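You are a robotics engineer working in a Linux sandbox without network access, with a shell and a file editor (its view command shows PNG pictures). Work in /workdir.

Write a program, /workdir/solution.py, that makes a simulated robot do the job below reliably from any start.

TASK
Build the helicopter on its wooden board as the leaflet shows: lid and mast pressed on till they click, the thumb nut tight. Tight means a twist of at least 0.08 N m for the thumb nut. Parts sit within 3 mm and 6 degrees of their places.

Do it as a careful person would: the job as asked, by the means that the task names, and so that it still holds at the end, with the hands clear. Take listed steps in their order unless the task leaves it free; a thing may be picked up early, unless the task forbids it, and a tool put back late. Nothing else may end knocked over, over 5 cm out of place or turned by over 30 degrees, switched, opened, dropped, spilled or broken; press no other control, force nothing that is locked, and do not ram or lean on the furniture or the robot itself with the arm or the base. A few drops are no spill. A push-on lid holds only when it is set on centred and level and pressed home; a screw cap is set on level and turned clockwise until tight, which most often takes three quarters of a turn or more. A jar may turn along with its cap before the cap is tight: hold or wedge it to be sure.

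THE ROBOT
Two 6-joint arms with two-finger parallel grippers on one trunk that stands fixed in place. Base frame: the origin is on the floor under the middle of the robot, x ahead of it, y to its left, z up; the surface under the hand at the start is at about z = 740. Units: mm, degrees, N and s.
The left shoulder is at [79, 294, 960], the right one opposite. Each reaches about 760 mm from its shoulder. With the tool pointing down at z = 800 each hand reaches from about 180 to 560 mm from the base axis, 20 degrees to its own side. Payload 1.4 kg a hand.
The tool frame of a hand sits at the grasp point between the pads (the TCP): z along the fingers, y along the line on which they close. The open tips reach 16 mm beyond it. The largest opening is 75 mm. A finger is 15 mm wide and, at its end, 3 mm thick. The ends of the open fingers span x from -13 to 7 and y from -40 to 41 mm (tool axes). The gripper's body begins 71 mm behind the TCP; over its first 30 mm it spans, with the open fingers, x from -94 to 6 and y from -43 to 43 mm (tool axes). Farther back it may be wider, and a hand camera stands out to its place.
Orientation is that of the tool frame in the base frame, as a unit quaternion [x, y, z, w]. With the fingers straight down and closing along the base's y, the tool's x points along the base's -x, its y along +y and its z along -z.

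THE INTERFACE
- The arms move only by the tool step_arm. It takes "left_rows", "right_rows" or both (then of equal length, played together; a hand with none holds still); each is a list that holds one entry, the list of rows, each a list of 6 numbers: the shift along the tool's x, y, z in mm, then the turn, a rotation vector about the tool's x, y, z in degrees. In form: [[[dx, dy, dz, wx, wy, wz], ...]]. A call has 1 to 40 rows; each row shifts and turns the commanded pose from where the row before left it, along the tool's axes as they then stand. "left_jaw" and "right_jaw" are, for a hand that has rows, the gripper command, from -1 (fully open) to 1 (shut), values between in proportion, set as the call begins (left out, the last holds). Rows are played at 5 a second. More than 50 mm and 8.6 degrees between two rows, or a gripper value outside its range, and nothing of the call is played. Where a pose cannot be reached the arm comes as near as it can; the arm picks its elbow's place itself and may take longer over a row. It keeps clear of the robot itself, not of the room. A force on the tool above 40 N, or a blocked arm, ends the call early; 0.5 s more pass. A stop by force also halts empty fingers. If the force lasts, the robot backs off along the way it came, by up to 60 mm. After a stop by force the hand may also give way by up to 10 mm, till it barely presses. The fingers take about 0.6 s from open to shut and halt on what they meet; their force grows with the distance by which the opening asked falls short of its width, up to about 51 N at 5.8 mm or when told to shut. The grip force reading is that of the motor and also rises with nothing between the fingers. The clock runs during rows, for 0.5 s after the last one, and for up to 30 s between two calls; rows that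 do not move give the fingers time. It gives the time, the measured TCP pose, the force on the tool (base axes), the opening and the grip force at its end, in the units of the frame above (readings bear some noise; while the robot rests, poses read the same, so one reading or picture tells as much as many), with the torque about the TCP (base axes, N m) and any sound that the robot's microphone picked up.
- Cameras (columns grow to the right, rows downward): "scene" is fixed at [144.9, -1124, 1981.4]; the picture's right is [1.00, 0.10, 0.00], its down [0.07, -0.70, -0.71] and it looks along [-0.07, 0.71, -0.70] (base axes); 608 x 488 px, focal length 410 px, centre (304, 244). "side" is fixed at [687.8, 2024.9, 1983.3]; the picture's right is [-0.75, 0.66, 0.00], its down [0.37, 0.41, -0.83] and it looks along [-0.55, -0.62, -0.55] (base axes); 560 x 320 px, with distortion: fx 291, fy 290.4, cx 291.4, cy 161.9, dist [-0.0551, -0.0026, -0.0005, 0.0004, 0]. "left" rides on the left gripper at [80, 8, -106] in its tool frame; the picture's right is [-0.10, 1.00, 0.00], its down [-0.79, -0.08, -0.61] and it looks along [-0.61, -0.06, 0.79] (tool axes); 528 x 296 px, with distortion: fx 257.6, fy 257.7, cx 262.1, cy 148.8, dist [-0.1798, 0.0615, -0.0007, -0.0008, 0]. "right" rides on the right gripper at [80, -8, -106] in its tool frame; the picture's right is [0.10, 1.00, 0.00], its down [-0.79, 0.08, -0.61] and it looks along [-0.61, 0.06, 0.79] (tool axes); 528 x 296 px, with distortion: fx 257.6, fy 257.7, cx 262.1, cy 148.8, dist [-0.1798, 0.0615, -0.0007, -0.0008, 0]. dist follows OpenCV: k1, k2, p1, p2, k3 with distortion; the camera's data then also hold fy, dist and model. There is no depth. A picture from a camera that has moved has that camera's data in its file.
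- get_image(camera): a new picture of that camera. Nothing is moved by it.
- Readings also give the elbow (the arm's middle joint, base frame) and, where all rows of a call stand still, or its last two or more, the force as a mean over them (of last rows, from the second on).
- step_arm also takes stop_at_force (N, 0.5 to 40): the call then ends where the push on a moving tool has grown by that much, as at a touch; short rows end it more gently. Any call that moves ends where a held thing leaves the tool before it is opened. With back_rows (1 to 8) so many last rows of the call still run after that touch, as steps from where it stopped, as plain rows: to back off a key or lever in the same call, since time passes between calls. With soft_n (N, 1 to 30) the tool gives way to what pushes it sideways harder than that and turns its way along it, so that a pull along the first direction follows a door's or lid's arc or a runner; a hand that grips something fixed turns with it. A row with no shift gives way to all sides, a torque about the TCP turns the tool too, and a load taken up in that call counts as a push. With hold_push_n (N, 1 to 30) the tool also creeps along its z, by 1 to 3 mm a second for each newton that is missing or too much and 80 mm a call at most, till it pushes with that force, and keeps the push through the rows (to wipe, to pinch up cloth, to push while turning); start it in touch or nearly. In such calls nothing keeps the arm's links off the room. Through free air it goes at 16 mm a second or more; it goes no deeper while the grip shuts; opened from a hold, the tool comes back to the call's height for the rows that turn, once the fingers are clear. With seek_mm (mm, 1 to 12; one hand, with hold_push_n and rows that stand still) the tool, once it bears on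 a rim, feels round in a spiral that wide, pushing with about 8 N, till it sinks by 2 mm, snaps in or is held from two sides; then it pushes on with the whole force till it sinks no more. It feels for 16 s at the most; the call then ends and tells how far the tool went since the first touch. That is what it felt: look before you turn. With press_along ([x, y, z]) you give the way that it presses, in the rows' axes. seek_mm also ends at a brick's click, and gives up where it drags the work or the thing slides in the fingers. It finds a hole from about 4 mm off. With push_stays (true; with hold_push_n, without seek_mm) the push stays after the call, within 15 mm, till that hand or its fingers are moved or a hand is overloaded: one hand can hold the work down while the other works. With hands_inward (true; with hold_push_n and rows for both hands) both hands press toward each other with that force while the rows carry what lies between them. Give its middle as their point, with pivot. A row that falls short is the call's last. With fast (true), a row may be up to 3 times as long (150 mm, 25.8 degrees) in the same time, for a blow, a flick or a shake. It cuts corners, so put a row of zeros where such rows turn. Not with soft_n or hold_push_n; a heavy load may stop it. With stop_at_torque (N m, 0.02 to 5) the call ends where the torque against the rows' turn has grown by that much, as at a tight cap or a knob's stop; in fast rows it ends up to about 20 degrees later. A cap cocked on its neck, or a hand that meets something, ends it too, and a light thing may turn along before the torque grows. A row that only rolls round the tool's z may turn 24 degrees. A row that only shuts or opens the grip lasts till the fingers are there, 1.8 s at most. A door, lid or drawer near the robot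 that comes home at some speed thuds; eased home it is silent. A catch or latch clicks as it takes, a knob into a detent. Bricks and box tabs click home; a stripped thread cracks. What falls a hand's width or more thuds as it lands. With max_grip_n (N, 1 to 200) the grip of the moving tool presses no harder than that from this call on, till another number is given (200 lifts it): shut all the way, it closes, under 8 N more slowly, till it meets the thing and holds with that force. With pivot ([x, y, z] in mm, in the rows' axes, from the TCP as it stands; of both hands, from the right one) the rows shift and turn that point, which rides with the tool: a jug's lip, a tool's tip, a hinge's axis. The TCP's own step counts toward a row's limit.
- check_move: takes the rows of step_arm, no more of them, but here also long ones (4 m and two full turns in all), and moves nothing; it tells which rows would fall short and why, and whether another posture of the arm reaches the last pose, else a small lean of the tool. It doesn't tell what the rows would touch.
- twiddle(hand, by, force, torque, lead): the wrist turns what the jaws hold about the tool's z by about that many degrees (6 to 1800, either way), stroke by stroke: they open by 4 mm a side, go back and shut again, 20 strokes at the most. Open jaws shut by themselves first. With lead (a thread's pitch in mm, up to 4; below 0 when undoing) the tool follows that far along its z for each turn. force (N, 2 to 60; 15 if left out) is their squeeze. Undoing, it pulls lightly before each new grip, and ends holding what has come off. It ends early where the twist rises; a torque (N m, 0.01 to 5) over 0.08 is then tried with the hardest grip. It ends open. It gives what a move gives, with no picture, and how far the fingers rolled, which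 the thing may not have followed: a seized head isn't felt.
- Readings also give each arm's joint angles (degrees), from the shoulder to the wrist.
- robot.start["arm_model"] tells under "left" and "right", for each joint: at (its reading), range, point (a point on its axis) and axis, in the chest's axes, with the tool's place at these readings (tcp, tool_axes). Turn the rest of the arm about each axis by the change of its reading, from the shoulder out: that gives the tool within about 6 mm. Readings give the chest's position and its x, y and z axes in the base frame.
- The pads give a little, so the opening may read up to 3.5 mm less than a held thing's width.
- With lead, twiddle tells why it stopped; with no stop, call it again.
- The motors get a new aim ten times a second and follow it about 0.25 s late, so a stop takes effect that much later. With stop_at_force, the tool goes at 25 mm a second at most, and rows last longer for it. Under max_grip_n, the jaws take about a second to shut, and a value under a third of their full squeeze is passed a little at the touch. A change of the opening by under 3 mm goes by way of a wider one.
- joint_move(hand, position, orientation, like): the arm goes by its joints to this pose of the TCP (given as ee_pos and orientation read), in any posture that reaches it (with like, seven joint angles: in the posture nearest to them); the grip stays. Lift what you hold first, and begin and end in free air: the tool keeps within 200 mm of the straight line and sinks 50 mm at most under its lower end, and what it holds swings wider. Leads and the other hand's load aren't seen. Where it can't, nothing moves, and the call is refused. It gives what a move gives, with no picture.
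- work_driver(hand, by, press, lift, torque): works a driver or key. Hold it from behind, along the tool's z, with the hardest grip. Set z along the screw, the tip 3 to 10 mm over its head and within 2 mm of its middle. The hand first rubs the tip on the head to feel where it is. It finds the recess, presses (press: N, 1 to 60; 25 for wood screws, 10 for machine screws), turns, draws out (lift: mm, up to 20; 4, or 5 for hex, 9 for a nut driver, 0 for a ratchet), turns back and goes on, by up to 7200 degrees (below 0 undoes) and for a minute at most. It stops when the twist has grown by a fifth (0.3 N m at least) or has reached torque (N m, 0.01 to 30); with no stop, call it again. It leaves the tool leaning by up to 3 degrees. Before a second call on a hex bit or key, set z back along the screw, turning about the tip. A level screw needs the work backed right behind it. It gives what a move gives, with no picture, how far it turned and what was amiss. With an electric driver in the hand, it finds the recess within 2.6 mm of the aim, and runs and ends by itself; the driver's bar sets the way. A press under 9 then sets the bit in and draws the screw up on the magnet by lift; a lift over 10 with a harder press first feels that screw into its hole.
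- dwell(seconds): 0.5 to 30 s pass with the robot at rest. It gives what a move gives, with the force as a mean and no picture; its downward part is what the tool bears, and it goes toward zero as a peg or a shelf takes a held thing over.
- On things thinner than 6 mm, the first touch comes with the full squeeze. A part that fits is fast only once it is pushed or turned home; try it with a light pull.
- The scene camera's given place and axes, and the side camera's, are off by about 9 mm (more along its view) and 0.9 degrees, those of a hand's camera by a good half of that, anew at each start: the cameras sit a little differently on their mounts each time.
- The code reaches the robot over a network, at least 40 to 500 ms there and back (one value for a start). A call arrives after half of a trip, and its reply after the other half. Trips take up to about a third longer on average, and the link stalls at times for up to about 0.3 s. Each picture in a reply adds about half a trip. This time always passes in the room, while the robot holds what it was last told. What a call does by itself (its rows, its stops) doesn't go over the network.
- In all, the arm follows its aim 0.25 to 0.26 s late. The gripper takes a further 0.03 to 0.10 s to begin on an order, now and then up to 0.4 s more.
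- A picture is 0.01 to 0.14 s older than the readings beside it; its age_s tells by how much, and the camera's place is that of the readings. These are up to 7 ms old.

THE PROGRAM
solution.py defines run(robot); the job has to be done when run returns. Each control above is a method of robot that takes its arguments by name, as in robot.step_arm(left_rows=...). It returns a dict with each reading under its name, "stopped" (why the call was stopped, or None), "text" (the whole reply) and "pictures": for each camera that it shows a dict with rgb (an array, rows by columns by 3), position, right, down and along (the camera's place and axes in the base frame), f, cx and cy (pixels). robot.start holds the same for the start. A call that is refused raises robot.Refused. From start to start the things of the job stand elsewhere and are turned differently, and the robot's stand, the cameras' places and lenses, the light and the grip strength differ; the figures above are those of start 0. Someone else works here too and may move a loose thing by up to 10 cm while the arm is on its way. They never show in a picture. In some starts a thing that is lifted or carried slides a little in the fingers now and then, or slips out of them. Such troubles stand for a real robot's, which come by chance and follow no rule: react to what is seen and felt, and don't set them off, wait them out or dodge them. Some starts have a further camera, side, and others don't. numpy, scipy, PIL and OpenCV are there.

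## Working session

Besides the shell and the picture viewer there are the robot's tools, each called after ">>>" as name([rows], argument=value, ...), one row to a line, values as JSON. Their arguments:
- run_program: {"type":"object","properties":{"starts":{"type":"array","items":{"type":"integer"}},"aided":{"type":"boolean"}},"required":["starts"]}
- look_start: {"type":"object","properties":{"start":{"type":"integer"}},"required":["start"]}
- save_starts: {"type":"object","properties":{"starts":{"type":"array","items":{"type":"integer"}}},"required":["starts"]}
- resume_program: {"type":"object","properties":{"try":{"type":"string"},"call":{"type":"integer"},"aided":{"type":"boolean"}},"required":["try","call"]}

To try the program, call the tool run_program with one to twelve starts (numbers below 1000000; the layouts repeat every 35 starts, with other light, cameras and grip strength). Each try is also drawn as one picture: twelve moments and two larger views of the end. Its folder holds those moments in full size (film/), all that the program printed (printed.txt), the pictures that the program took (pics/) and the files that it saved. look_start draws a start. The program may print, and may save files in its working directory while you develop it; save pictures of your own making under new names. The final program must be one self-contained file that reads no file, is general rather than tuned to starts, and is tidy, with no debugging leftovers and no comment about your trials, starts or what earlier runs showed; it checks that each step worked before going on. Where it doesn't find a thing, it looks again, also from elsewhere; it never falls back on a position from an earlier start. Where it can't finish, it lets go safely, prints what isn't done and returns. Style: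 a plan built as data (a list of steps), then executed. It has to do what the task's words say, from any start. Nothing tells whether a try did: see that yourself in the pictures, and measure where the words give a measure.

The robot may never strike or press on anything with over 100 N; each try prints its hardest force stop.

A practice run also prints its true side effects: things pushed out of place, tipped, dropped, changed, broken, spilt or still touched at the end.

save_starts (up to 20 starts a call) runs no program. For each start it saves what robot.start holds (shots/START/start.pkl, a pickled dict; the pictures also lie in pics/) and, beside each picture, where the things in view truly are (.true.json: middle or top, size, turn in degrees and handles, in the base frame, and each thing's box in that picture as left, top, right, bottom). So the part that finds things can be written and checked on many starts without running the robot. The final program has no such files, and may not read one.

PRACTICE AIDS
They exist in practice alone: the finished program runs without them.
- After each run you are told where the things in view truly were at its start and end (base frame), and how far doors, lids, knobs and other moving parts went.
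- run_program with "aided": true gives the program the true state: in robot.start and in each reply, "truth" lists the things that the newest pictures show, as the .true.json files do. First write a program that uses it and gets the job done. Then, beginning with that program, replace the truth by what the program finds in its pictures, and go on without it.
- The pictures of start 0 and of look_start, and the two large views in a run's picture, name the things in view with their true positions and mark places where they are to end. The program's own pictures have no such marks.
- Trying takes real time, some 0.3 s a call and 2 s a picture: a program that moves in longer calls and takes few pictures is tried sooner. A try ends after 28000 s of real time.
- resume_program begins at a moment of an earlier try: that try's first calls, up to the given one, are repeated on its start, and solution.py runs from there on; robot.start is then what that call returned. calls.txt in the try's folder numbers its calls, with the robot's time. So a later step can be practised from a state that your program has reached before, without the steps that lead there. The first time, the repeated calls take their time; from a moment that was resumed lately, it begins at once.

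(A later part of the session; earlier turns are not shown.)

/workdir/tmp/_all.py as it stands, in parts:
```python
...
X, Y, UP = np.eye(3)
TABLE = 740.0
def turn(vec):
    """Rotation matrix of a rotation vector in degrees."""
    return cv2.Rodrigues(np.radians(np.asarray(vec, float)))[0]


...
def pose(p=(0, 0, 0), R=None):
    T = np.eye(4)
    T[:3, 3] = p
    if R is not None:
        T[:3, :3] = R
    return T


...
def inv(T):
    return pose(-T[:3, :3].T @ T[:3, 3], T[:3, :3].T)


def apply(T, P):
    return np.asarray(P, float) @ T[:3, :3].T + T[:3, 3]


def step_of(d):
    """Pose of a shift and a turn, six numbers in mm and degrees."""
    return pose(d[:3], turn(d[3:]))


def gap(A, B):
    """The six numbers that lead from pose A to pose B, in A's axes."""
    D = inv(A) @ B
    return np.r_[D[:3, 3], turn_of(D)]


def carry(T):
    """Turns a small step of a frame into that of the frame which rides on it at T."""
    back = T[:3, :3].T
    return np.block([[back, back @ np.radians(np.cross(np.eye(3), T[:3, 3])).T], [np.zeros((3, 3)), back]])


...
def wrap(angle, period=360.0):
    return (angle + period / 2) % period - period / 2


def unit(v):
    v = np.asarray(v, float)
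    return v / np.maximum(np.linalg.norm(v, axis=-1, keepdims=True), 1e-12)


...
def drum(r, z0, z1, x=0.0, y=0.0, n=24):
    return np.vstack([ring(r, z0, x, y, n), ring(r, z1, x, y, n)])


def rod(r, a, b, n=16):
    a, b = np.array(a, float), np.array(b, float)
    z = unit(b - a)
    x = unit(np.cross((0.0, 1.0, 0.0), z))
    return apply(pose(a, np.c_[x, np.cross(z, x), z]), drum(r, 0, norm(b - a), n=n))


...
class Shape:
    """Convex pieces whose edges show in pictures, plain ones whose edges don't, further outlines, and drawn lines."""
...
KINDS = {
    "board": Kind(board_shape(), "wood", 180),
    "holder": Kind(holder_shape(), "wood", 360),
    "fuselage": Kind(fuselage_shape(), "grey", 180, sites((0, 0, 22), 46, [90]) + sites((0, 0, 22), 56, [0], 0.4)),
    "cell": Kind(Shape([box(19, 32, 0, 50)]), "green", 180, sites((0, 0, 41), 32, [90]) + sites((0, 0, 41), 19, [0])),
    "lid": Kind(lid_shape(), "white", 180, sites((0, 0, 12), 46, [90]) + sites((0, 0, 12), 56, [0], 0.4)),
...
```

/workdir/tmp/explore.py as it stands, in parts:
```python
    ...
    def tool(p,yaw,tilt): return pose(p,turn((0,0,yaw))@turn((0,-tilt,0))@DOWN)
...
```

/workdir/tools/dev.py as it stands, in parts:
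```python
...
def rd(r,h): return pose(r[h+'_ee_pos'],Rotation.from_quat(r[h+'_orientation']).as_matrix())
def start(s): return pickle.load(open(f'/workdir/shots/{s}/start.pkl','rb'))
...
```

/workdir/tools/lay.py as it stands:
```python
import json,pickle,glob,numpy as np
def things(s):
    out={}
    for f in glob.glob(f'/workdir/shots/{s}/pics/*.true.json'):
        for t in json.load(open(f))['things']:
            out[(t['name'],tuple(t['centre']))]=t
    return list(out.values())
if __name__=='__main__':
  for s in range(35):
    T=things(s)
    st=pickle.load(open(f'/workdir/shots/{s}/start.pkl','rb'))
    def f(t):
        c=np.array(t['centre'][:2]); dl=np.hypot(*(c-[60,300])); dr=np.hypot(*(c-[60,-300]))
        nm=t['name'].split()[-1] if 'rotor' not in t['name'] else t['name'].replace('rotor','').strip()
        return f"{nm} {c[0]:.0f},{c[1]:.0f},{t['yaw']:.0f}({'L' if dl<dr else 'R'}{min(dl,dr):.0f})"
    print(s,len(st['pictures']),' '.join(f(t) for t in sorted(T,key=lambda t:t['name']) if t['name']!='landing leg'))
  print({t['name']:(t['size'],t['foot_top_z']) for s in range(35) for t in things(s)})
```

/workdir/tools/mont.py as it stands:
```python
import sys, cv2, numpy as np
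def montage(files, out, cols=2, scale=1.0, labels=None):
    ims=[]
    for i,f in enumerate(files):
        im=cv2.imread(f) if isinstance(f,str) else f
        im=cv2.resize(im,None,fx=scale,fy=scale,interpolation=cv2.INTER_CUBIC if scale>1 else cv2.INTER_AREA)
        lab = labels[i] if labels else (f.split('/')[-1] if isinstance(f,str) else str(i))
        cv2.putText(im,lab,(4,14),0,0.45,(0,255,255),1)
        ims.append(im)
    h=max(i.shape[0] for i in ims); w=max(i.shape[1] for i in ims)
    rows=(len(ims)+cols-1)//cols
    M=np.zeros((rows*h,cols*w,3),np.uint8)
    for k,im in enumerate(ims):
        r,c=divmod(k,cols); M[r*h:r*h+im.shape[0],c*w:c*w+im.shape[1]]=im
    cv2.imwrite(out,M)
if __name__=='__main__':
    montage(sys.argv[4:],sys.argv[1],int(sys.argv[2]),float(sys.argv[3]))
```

View /workdir/tmp/m.png

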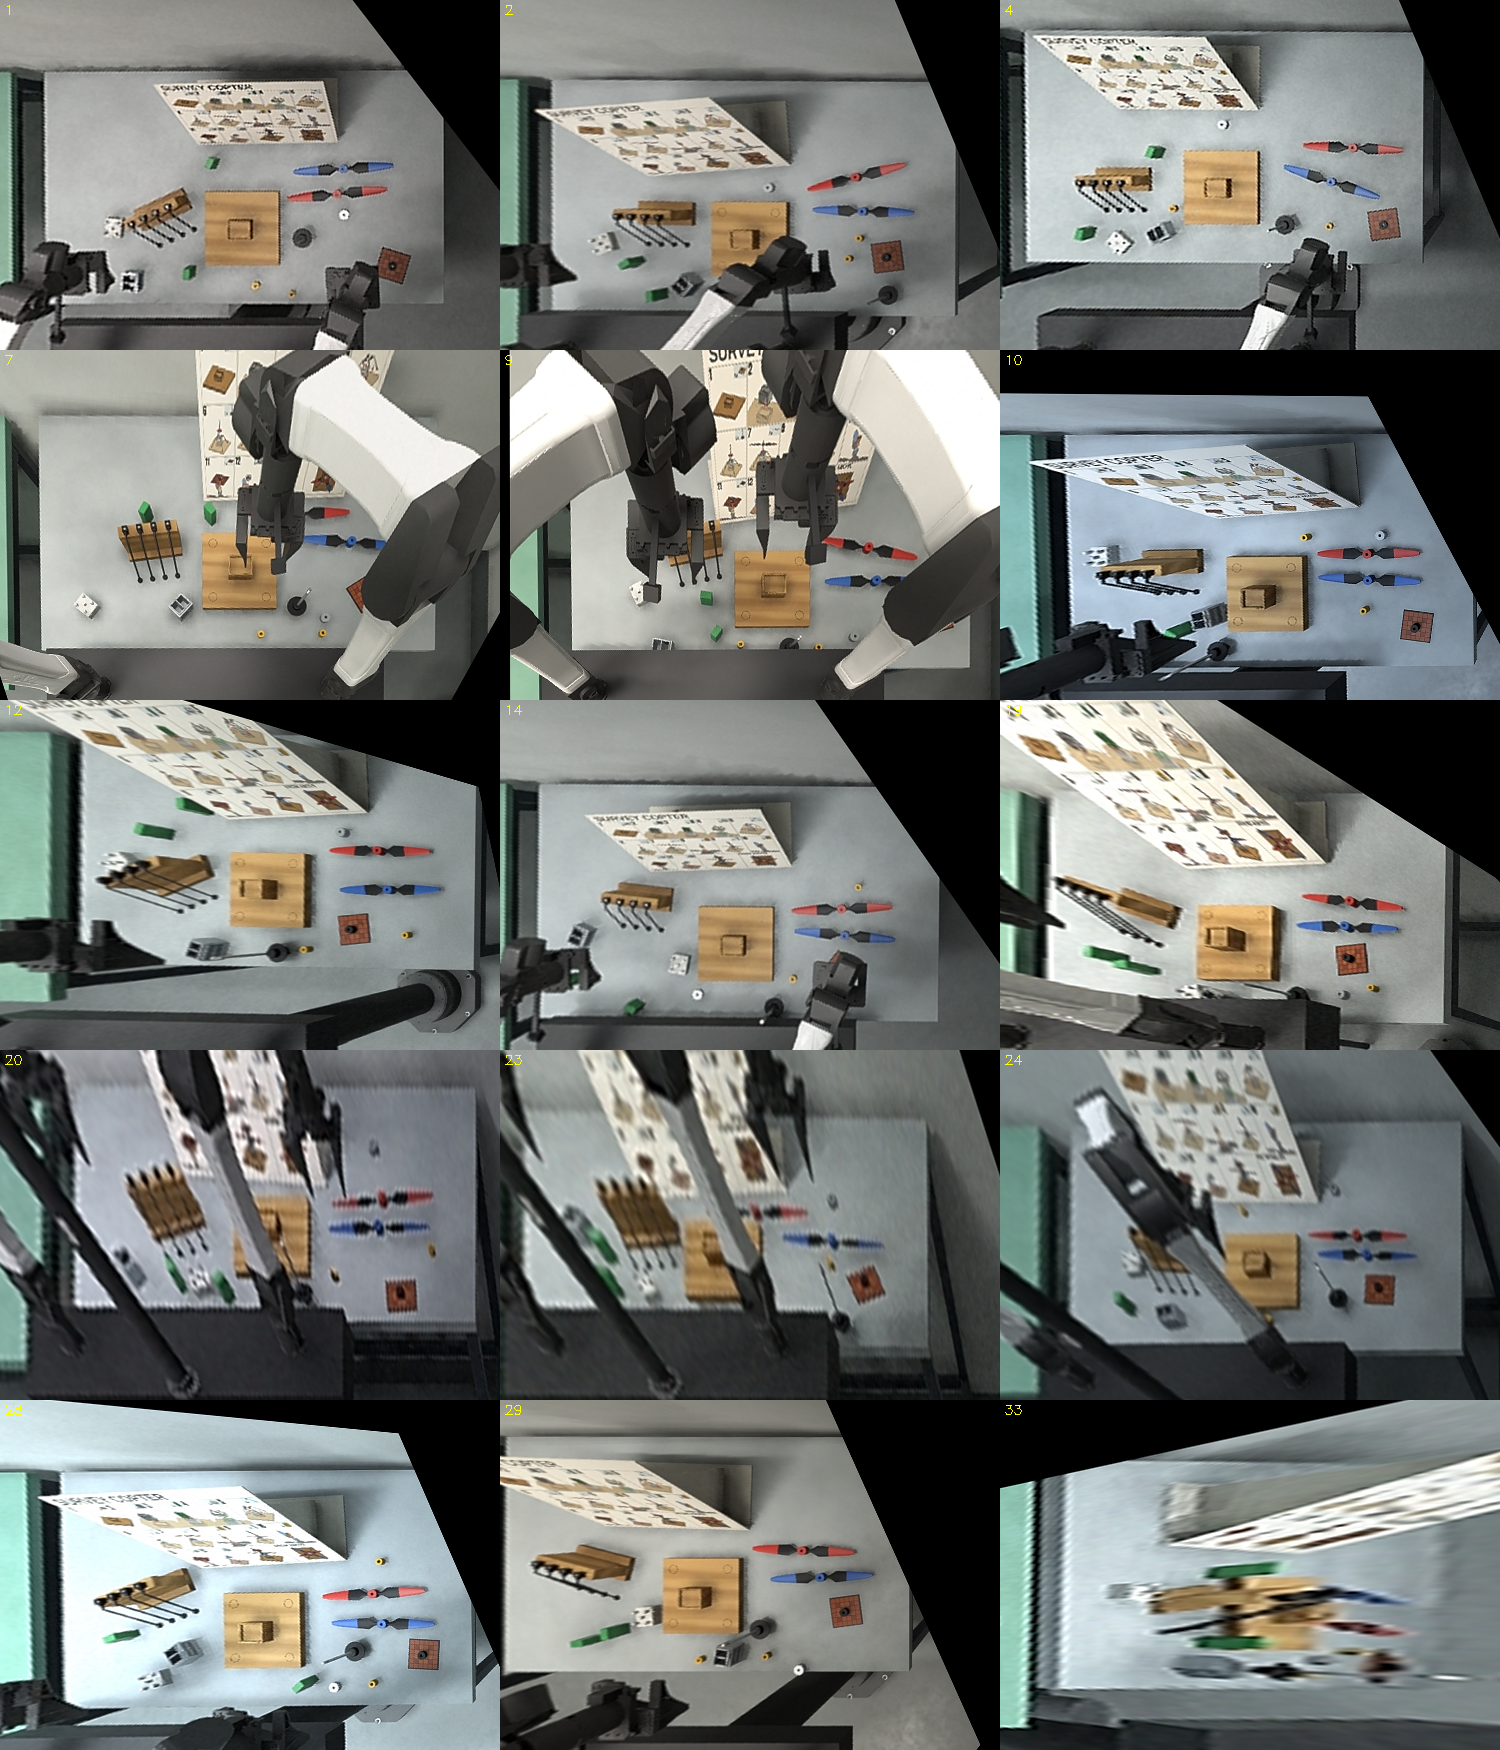

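```bash
cd /workdir && cat > src/e_kin.py <<'E'
# ---------------------------------------------------------------- kinematics

JOINTS = [0, 1, 3, 4, 5, 6]
SQUARE = np.array([0.0, 0.0, 90.0, 90.0, 90.0, 0.0])
STIFFNESS = np.array([400.0, 360.0, 500.0, 17.0, 17.0, 17.0])  # N m per radian


class Chain:
    """An arm's joints as the readings tell them."""

    def __init__(self, start, hand):
        model = start["arm_model"][hand]
        chest = pose(start["chest position"], np.array(start["chest axes"]).T)
        self.zero = np.array(model["at"])[JOINTS]
        self.low, self.high = np.array(model["range"])[JOINTS].T
        self.low[2] = 14.0  # the arm is straight here
        self.point = apply(chest, np.array(model["point"])[JOINTS])
        self.axis = unit(np.array(model["axis"])[JOINTS] @ chest[:3, :3].T)
        self.tool = chest @ pose(model["tcp"], Rotation.from_matrix(np.array(model["tool_axes"]).T).as_matrix())
        self.tool, (self.point, self.axis) = self.forward(SQUARE), self.joints(SQUARE)
        self.zero = SQUARE
        self.wrist = np.r_[self.point[5, :2], self.point[4, 2]]
        self.wrist_in_tool = apply(inv(self.tool), self.wrist)
        ends = [*self.point[1:4], self.wrist]
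        self.links = [Shape([], [rod(42, a - 25 * unit(b - a), b + 25 * unit(b - a), n=8)], skin=25.0) for a, b in zip(ends, ends[1:])]
        self.column = Shape([], [drum(55, TABLE, self.point[1, 2] + 45, *self.point[0, :2], n=8)], skin=25.0)

    def moves(self, q):
        """How each link has moved from where it is at the zero angles."""
        out = [np.eye(4)]
        for point, axis, angle in zip(self.point, self.axis, q - self.zero):
            R = turn(axis * angle)
            out.append(out[-1] @ pose(point - R @ point, R))
        return np.array(out[1:])

    def forward(self, q):
        return self.moves(q)[-1] @ self.tool

    def joints(self, q):
        M = self.moves(q)
        return np.einsum("nij,nj->ni", M[:, :3, :3], self.point) + M[:, :3, 3], np.einsum("nij,nj->ni", M[:, :3, :3], self.axis)

    def jacobian(self, q):
        """The tool's step, in its own axes, for a degree of each joint."""
        T, (points, axes) = self.forward(q), self.joints(q)
        return np.c_[np.radians(np.cross(axes, T[:3, 3] - points)) @ T[:3, :3], axes @ T[:3, :3]].T

    def torques(self, q, point, force):
        """What a force at a point does to each joint, in N m."""
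        points, axes = self.joints(q)
        return (np.cross(point - points, force) * axes).sum(1) / 1000

    def weight(self, q):
        """The torque of the arm's own weight on each joint."""
        P, A = self.joints(q)
        places = np.array([P[0], (P[1] + P[2]) / 2, (P[2] + P[3]) / 2, P[4], P[5], apply(self.forward(q), (-43, 0, -90))])
        masses = np.triu(np.ones((6, 6))) * (0, 1.2, 1.0, 0.4, 0.4, 0.7)
        return (np.cross(masses @ places - masses.sum(1)[:, None] * P, -9.81 * UP) * A).sum(1) / 1000

    def inverse(self, T):
        """Joint angles, elbow up, for a tool pose or a stack of them; not a number where the arm is too short."""
        P, A = self.point, self.axis
        x, y, z = np.moveaxis(T[..., :3, :3] @ self.wrist_in_tool + T[..., :3, 3] - P[0], -1, 0)
        swing = np.arctan2(y, x)
        R = T[..., :3, :3] @ self.tool[:3, :3].T
        cos, sin = np.cos(swing)[..., None], np.sin(swing)[..., None]
        out, across = cos * R[..., 0, :] + sin * R[..., 1, :], cos * R[..., 1, :] - sin * R[..., 0, :]
        side, roll = np.arcsin(np.clip(-across[..., 2], -1, 1)), np.arctan2(across[..., 0], across[..., 1])
        pitch = np.arctan2(out[..., 2], R[..., 2, 2])
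        upper, fore, hand = (v[2] + 1j * v[0] for v in (P[2] - P[1], P[3] - P[2], self.wrist - P[3]))
        span = z + P[0, 2] - P[1, 2] + 1j * (np.hypot(x, y) + P[0, 0] - P[1, 0]) - hand * np.exp(1j * pitch)
        a, b, c = abs(upper), abs(fore), np.abs(span)
        with np.errstate(invalid="ignore"):
            shoulder = np.angle(span / upper) - np.arccos((a * a + c * c - b * b) / (2 * a * c))
            elbow = np.arccos((c * c - a * a - b * b) / (2 * a * b)) - np.angle(fore / upper)
        turns = [swing * A[0, 2], shoulder, elbow, pitch - shoulder - elbow, side * A[4, 0], roll * A[5, 2]]
        return SQUARE + wrap(np.degrees(np.stack(turns, -1)))

    def margin(self, q):
        """Degrees left to the nearest end of a joint's travel, or to where the arm's posture would flip."""
        low, high = np.maximum(self.low, (-100, -50, 0, -180, 15, -180)), np.minimum(self.high, (100, 180, 180, 180, 165, 180))
        return np.nan_to_num(np.minimum(q - low, high - q).min(-1), nan=-90)


E
cat > src/f_world.py <<'E'
# ---------------------------------------------------------------- estimation

STATES = 200


class Room:
    """The root of all frames. It keeps the covariance of their errors, as a Kalman filter does."""
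    T = np.eye(4)

    def __init__(self):
        self.room, self.frames, self.P = self, [], np.zeros((STATES, STATES))

    def slope(self):
        return np.zeros((6, STATES))

    def enrol(self, frame, count):
        first = sum(len(f.slots) for f in self.frames)
        self.frames.append(frame)
        return np.arange(first, first + count)

    def mix(self, slots, rows, noise=0.0):
        """Makes the errors in the slots a linear mix of all errors, and adds fresh noise to them."""
        self.P[slots] = rows @ self.P
        self.P[:, slots] = self.P @ rows.T
        self.P[np.ix_(slots, slots)] += noise


class Frame:
    """An estimated pose that rides on another."""

    def __init__(self, parent, local, sigma):
        self.room = parent.room
        self.slots = self.room.enrol(self, len(sigma))
        self.put(parent, local, sigma)

    @property
    def T(self):
        return self.parent.T @ self.local

    def put(self, parent, local, sigma):
        self.parent, self.local = parent, local
        self.room.mix(self.slots, np.zeros((len(sigma), STATES)), np.diag(np.square(sigma)))

    def own_slope(self):
        return np.eye(6)

    def slope(self):
        """The frame's step, in its own axes, for each of the errors."""
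        H = carry(self.local) @ self.parent.slope()
        H[:, self.slots] += self.own_slope()
        return H

    def correct(self, step):
        self.local = self.local @ step_of(step)

    def seen_from(self, other):
        T = inv(other.T) @ self.T
        return T, self.slope() - carry(T) @ other.slope()

    def doubt(self, other):
        H = self.seen_from(other)[1]
        return H @ self.room.P @ H.T

    def ride(self, parent):
        """Stays where it is, and from now on moves with the new parent."""
        self.local, H = self.seen_from(parent)
        self.parent = parent
        self.room.mix(self.slots, H)

    def rename(self, twin):
        """Takes for its frame another one in which it looks the same."""
        self.room.mix(self.slots, carry(twin) @ np.eye(STATES)[self.slots])
        self.local = self.local @ twin

    def loosen(self, sigma, about=np.eye(4)):
        """Allows that it has moved a little, in the axes of a pose within its own frame."""
        C = carry(inv(about)) * sigma
        self.room.P[np.ix_(self.slots, self.slots)] += C @ C.T

    def observe(self, other, T, info, pull=0.0):
        """Takes in what is known, in information form, of its step from the pose T within the other frame."""
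        P, done = self.room.P, np.zeros(STATES)
        for _ in range(2):
            now, H = self.seen_from(other)
            gain = P @ H.T @ np.linalg.inv(np.eye(6) + info @ H @ P @ H.T)
            step = gain @ (pull + info @ (H @ done - gap(T, now))) - done
            for frame in self.room.frames:
                frame.correct(step[frame.slots])
            done += step
        P = P - gain @ info @ H @ P
        self.room.P = (P + P.T) / 2

    def pin(self, other, T, sigma, about=np.eye(4)):
        """Takes in that it lies at T within the other frame, so closely in the axes of a pose within its own."""
        C = carry(about) / np.array(sigma)[:, None]
        self.observe(other, T, C.T @ C)


class Tool(Frame):
    """Where a tool truly is. The readings miss the joints' zeros, their sag, and play that changes as the arm moves."""
    ZEROS, SAG = (1, 1, 1, 3, 3, 3), (0.3, 0.3, 2, 2)
    PLAY = np.array([0.15, 0.08, 0.08, 0.15, 0.2, 0.2, 0.4, 0.4, 0.4, 0.1, 0.1, 0.1])

    def __init__(self, room, chain, q):
        self.chain, self.q, self.errors = chain, q, np.zeros(22)
        self.foot = pose(chain.point[0])
        base = Frame(room, self.foot, (8, 8, 6, 0.6, 0.6, 0.1))
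        super().__init__(base, self.model(q), np.r_[self.ZEROS, self.SAG, self.PLAY])

    def bend(self, q):
        """By how much the joints differ from their readings."""
        return self.errors[:6] + np.r_[0, self.errors[6:10], 0] * self.chain.weight(q) + self.errors[10:16]

    def model(self, q):
        return inv(self.foot) @ self.chain.forward(q + self.bend(q)) @ step_of(self.errors[16:])

    def own_slope(self):
        J = self.chain.jacobian(self.q + self.bend(self.q))
        return np.c_[J, (J * self.chain.weight(self.q))[:, 1:5], J, np.eye(6)]

    def correct(self, step):
        self.errors += step
        self.local = self.model(self.q)

    def read(self, q, jolt=0.0):
        change = np.abs(q - self.q)
        keep = np.full(12, np.exp(-change.max() / 15 - jolt))
        keep[0] *= np.exp(-change[0] / 0.7)
        slots = self.slots[10:]
        self.room.mix(slots, keep[:, None] * np.eye(STATES)[slots], np.diag((1 - keep ** 2) * self.PLAY ** 2))
        self.errors[10:] *= keep
        self.q, self.local = q, self.model(q)

    def at(self, q):
        return self.parent.T @ self.model(q)

    def readings_for(self, T):
        """The joint readings that put the tool at a pose, or roughly at each of a stack of poses."""
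        true = self.chain.inverse(self.foot @ inv(self.parent.T) @ T @ inv(step_of(self.errors[16:])))
        if true.ndim > 1 or np.isnan(true).any():
            return true - self.errors[:6]
        return true - self.bend(true - self.bend(true))


class Thing(Frame):
    def __init__(self, room, name):
        super().__init__(room, np.eye(4), np.zeros(6))
        self.name, self.kind, self.shape = name, KINDS[name], KINDS[name].shape
        self.known = self.built = False

    def lies_at(self, T, mm, degrees):
        """It stands upright on the table, about there."""
        self.put(self.room, T, (mm, mm, 0.15, 0.1, 0.1, degrees if self.kind.period else 0))
        self.known = True


E
python - <<'E'
import sys; sys.path.insert(0,'tools')
from dev import *
st=start(0)
print(st.keys())
for h in ('left','right'):
    c=Chain(st,h); q=np.array(st[h+'_joint angles'])[JOINTS]
    print(gap(c.forward(q),rd(st,h)),c.inverse(rd(st,h))-q,c.weight(q),c.low,c.high)
    print(c.point,c.axis,c.wrist,c.wrist_in_tool)
    t=time.time(); 
    room=Room(); tl=Tool(room,c,q); tl.correct(np.random.randn(22)*np.r_[Tool.ZEROS,Tool.SAG,Tool.PLAY])
    print(tl.readings_for(tl.T)-q)
    t=time.time(); [tl.read(q) for i in range(100)]; print('read',(time.time()-t)*10)
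    t=time.time(); [tl.slope() for i in range(100)]; print('slope',(time.time()-t)*10)
    t=time.time(); [tl.at(q) for i in range(100)]; print('at',(time.time()-t)*10)
L=pickle.load(open('runs/007_start5/log.pkl','rb'))
print(L['log'][3]['r'].keys()); print(L['log'][3]['r']['text'])
c=Chain(L['start'],'right')
for d in L['log'][::15]:
    q=np.array(d['r']['right_joint angles'])[JOINTS]
    print(d['name'],c.inverse(rd(d['r'],'right'))-q, c.inverse(d['cmd'])-q)
print({k:v for k,v in [d for d in L['log'] if d.get('p')][0]['p'].items() if k!='rgb'})
E
```

```text
dict_keys(['stopped', 'text', 'clock', 'left_ee_pos', 'left_orientation', 'left_ft_force', 'left_moment', 'left_gripper_width', 'left_grasp_force', 'left_joint angles', 'left_elbow', 'right_ee_pos', 'right_orientation', 'right_ft_force', 'right_moment', 'right_gripper_width', 'right_grasp_force', 'right_joint angles', 'right_elbow', 'chest position', 'chest axes', 'pictures', 'arm_model'])
[ 0.1   0.13 -0.21  0.03 -0.04  0.07] [-0.05 -0.08  0.04 -0.02 -0.02 -0.12] [ 0.    7.11  5.09  0.15 -0.    0.  ] [-148.  -88.   14.  -88.    2. -118.] [173. 118. 175.  88. 178. 118.]
[[  59.98  300.02  919.1 ]
 [  79.94  300.04  960.  ]
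 [  80.01  299.97 1224.  ]
 [ 324.94  300.08 1284.05]
 [ 364.5   300.15 1209.98]
 [ 324.96  300.18 1174.75]] [[ 0.  0. -1.]
 [-0.  1.  0.]
 [-0.  1. -0.]
 [-0.  1. -0.]
 [ 1.  0.  0.]
 [-0. -0.  1.]] [ 324.96  300.18 1209.98] [ -44.04    0.08 -166.28]
[-0.03 -0.    0.   -0.01 -0.   -0.03]
read 0.39746999740600586
slope 0.6312203407287598
at 0.2940702438354492
[-0.16 -0.25  0.02 -0.04  0.   -0.04] [-0.02  0.06 -0.07  0.02 -0.03 -0.06] [ 0.    5.83  5.11  0.16 -0.01  0.  ] [-148.  -88.   14.  -88.    2. -118.] [173. 118. 175.  88. 178. 118.]
[[  60.22 -299.98  919.1 ]
 [  80.27 -299.96  960.  ]
 [  80.2  -299.9  1224.  ]
 [ 325.2  -299.87 1283.97]
 [ 364.71 -299.92 1210.05]
 [ 325.25 -299.85 1174.67]] [[ 0.  0.  1.]
 [-0.  1.  0.]
 [-0.  1.  0.]
 [-0.  1.  0.]
 [-1. -0. -0.]
 [ 0. -0. -1.]] [ 325.25 -299.85 1210.05] [ -44.07   -0.02 -166.39]
[ 0.03  0.   -0.    0.    0.    0.03]
read 0.39879798889160156
slope 0.6963872909545898
at 0.3012228012084961
dict_keys(['stopped', 'text', 'clock', 'left_ee_pos', 'left_orientation', 'left_ft_force', 'left_mean force', 'left_moment', 'left_gripper_width', 'left_grasp_force', 'left_joint angles', 'left_elbow', 'right_ee_pos', 'right_orientation', 'right_ft_force', 'right_mean force', 'right_moment', 'right_gripper_width', 'right_grasp_force', 'right_joint angles', 'right_elbow', "right joints allow a turn about the tool's z of", 'chest position', 'chest axes', 'pictures'])
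clock: 8.3
left_ee_pos: [250.0, 449.2, 980.6]
left_orientation: [-0.258, 0.966, 0.002, 0.002]
left_ft_force: [1.3, 0.5, 0.7]
left_mean force: [0.61, 1.09, 0.18]
left_moment: [0.02, 0.0, 0.0]
left_gripper_width: 75.0
left_grasp_force: 0.0
left_joint angles: [-36.8, 2.6, 0.0, 101.8, 75.4, 90.2, -6.9]
left_elbow: [85.0, 318.8, 1224.1]
right_ee_pos: [464.0, -71.2, 851.7]
right_orientation: [-0.25, 0.964, 0.022, 0.086]
right_ft_force: [0.3, 0.3, 1.7]
right_mean force: [-0.15, -0.16, 1.18]
right_moment: [-0.03, 0.07, -0.01]
right_gripper_width: 75.0
right_grasp_force: 0.0
right_joint angles: [29.5, 48.0, 0.0, 65.1, 56.7, 90.1, 0.5]
right_elbow: [248.0, -192.9, 1137.2]
right joints allow a turn about the tool's z of: [120.0, -120.0]
chest position: [0.0, -0.1, 960.0]
chest axes: [[1.0, 0.0, 0.0], [0.0, 1.0, 0.0], [0.0, 0.0, 1.0]]
zero [ 0.02 -0.01 -0.01  0.12  0.01 -0.04] [ 0.1   0.66 -0.76  0.4  -0.1  -0.47]
lat [-0.01  0.05 -0.11  0.08  0.01  0.  ] [ 0.09  0.36 -0.56  0.3  -0.05 -0.18]
rad [ 0.03  0.02 -0.11  0.1  -0.04 -0.1 ] [ 0.2   0.28 -0.56  0.47 -0.1  -0.07]
rad [-0.01 -0.08  0.1  -0.04 -0.03 -0.  ] [ 0.1   0.18 -0.69  0.2  -0.1  -0.07]
ver [ 0.03  0.05 -0.15  0.16  0.04 -0.01] [ 0.    0.26 -0.16 -0.1  -0.1  -0.07]
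press [ 0.02 -0.03  0.01 -0.05  0.02  0.05] [ 0.    0.22 -0.19  0.09 -0.18 -0.06]
press [ 0.07  0.02  0.05 -0.   -0.04  0.05] [ 0.   -1.16 -0.4   0.68  0.02 -0.06]
{'position': array([ 382.3, -124.6,  942.2]), 'right': array([-0.57,  0.82, -0.02]), 'down': array([0.54, 0.39, 0.74]), 'along': array([ 0.62,  0.41, -0.67]), 'f': 257.6, 'cx': 262.1, 'cy': 148.8, 'fy': 257.7, 'dist': array([-0.18,  0.06, -0.  , -0.  ,  0.  ]), 'model': 'radial', 'age_s': 0.02}
```

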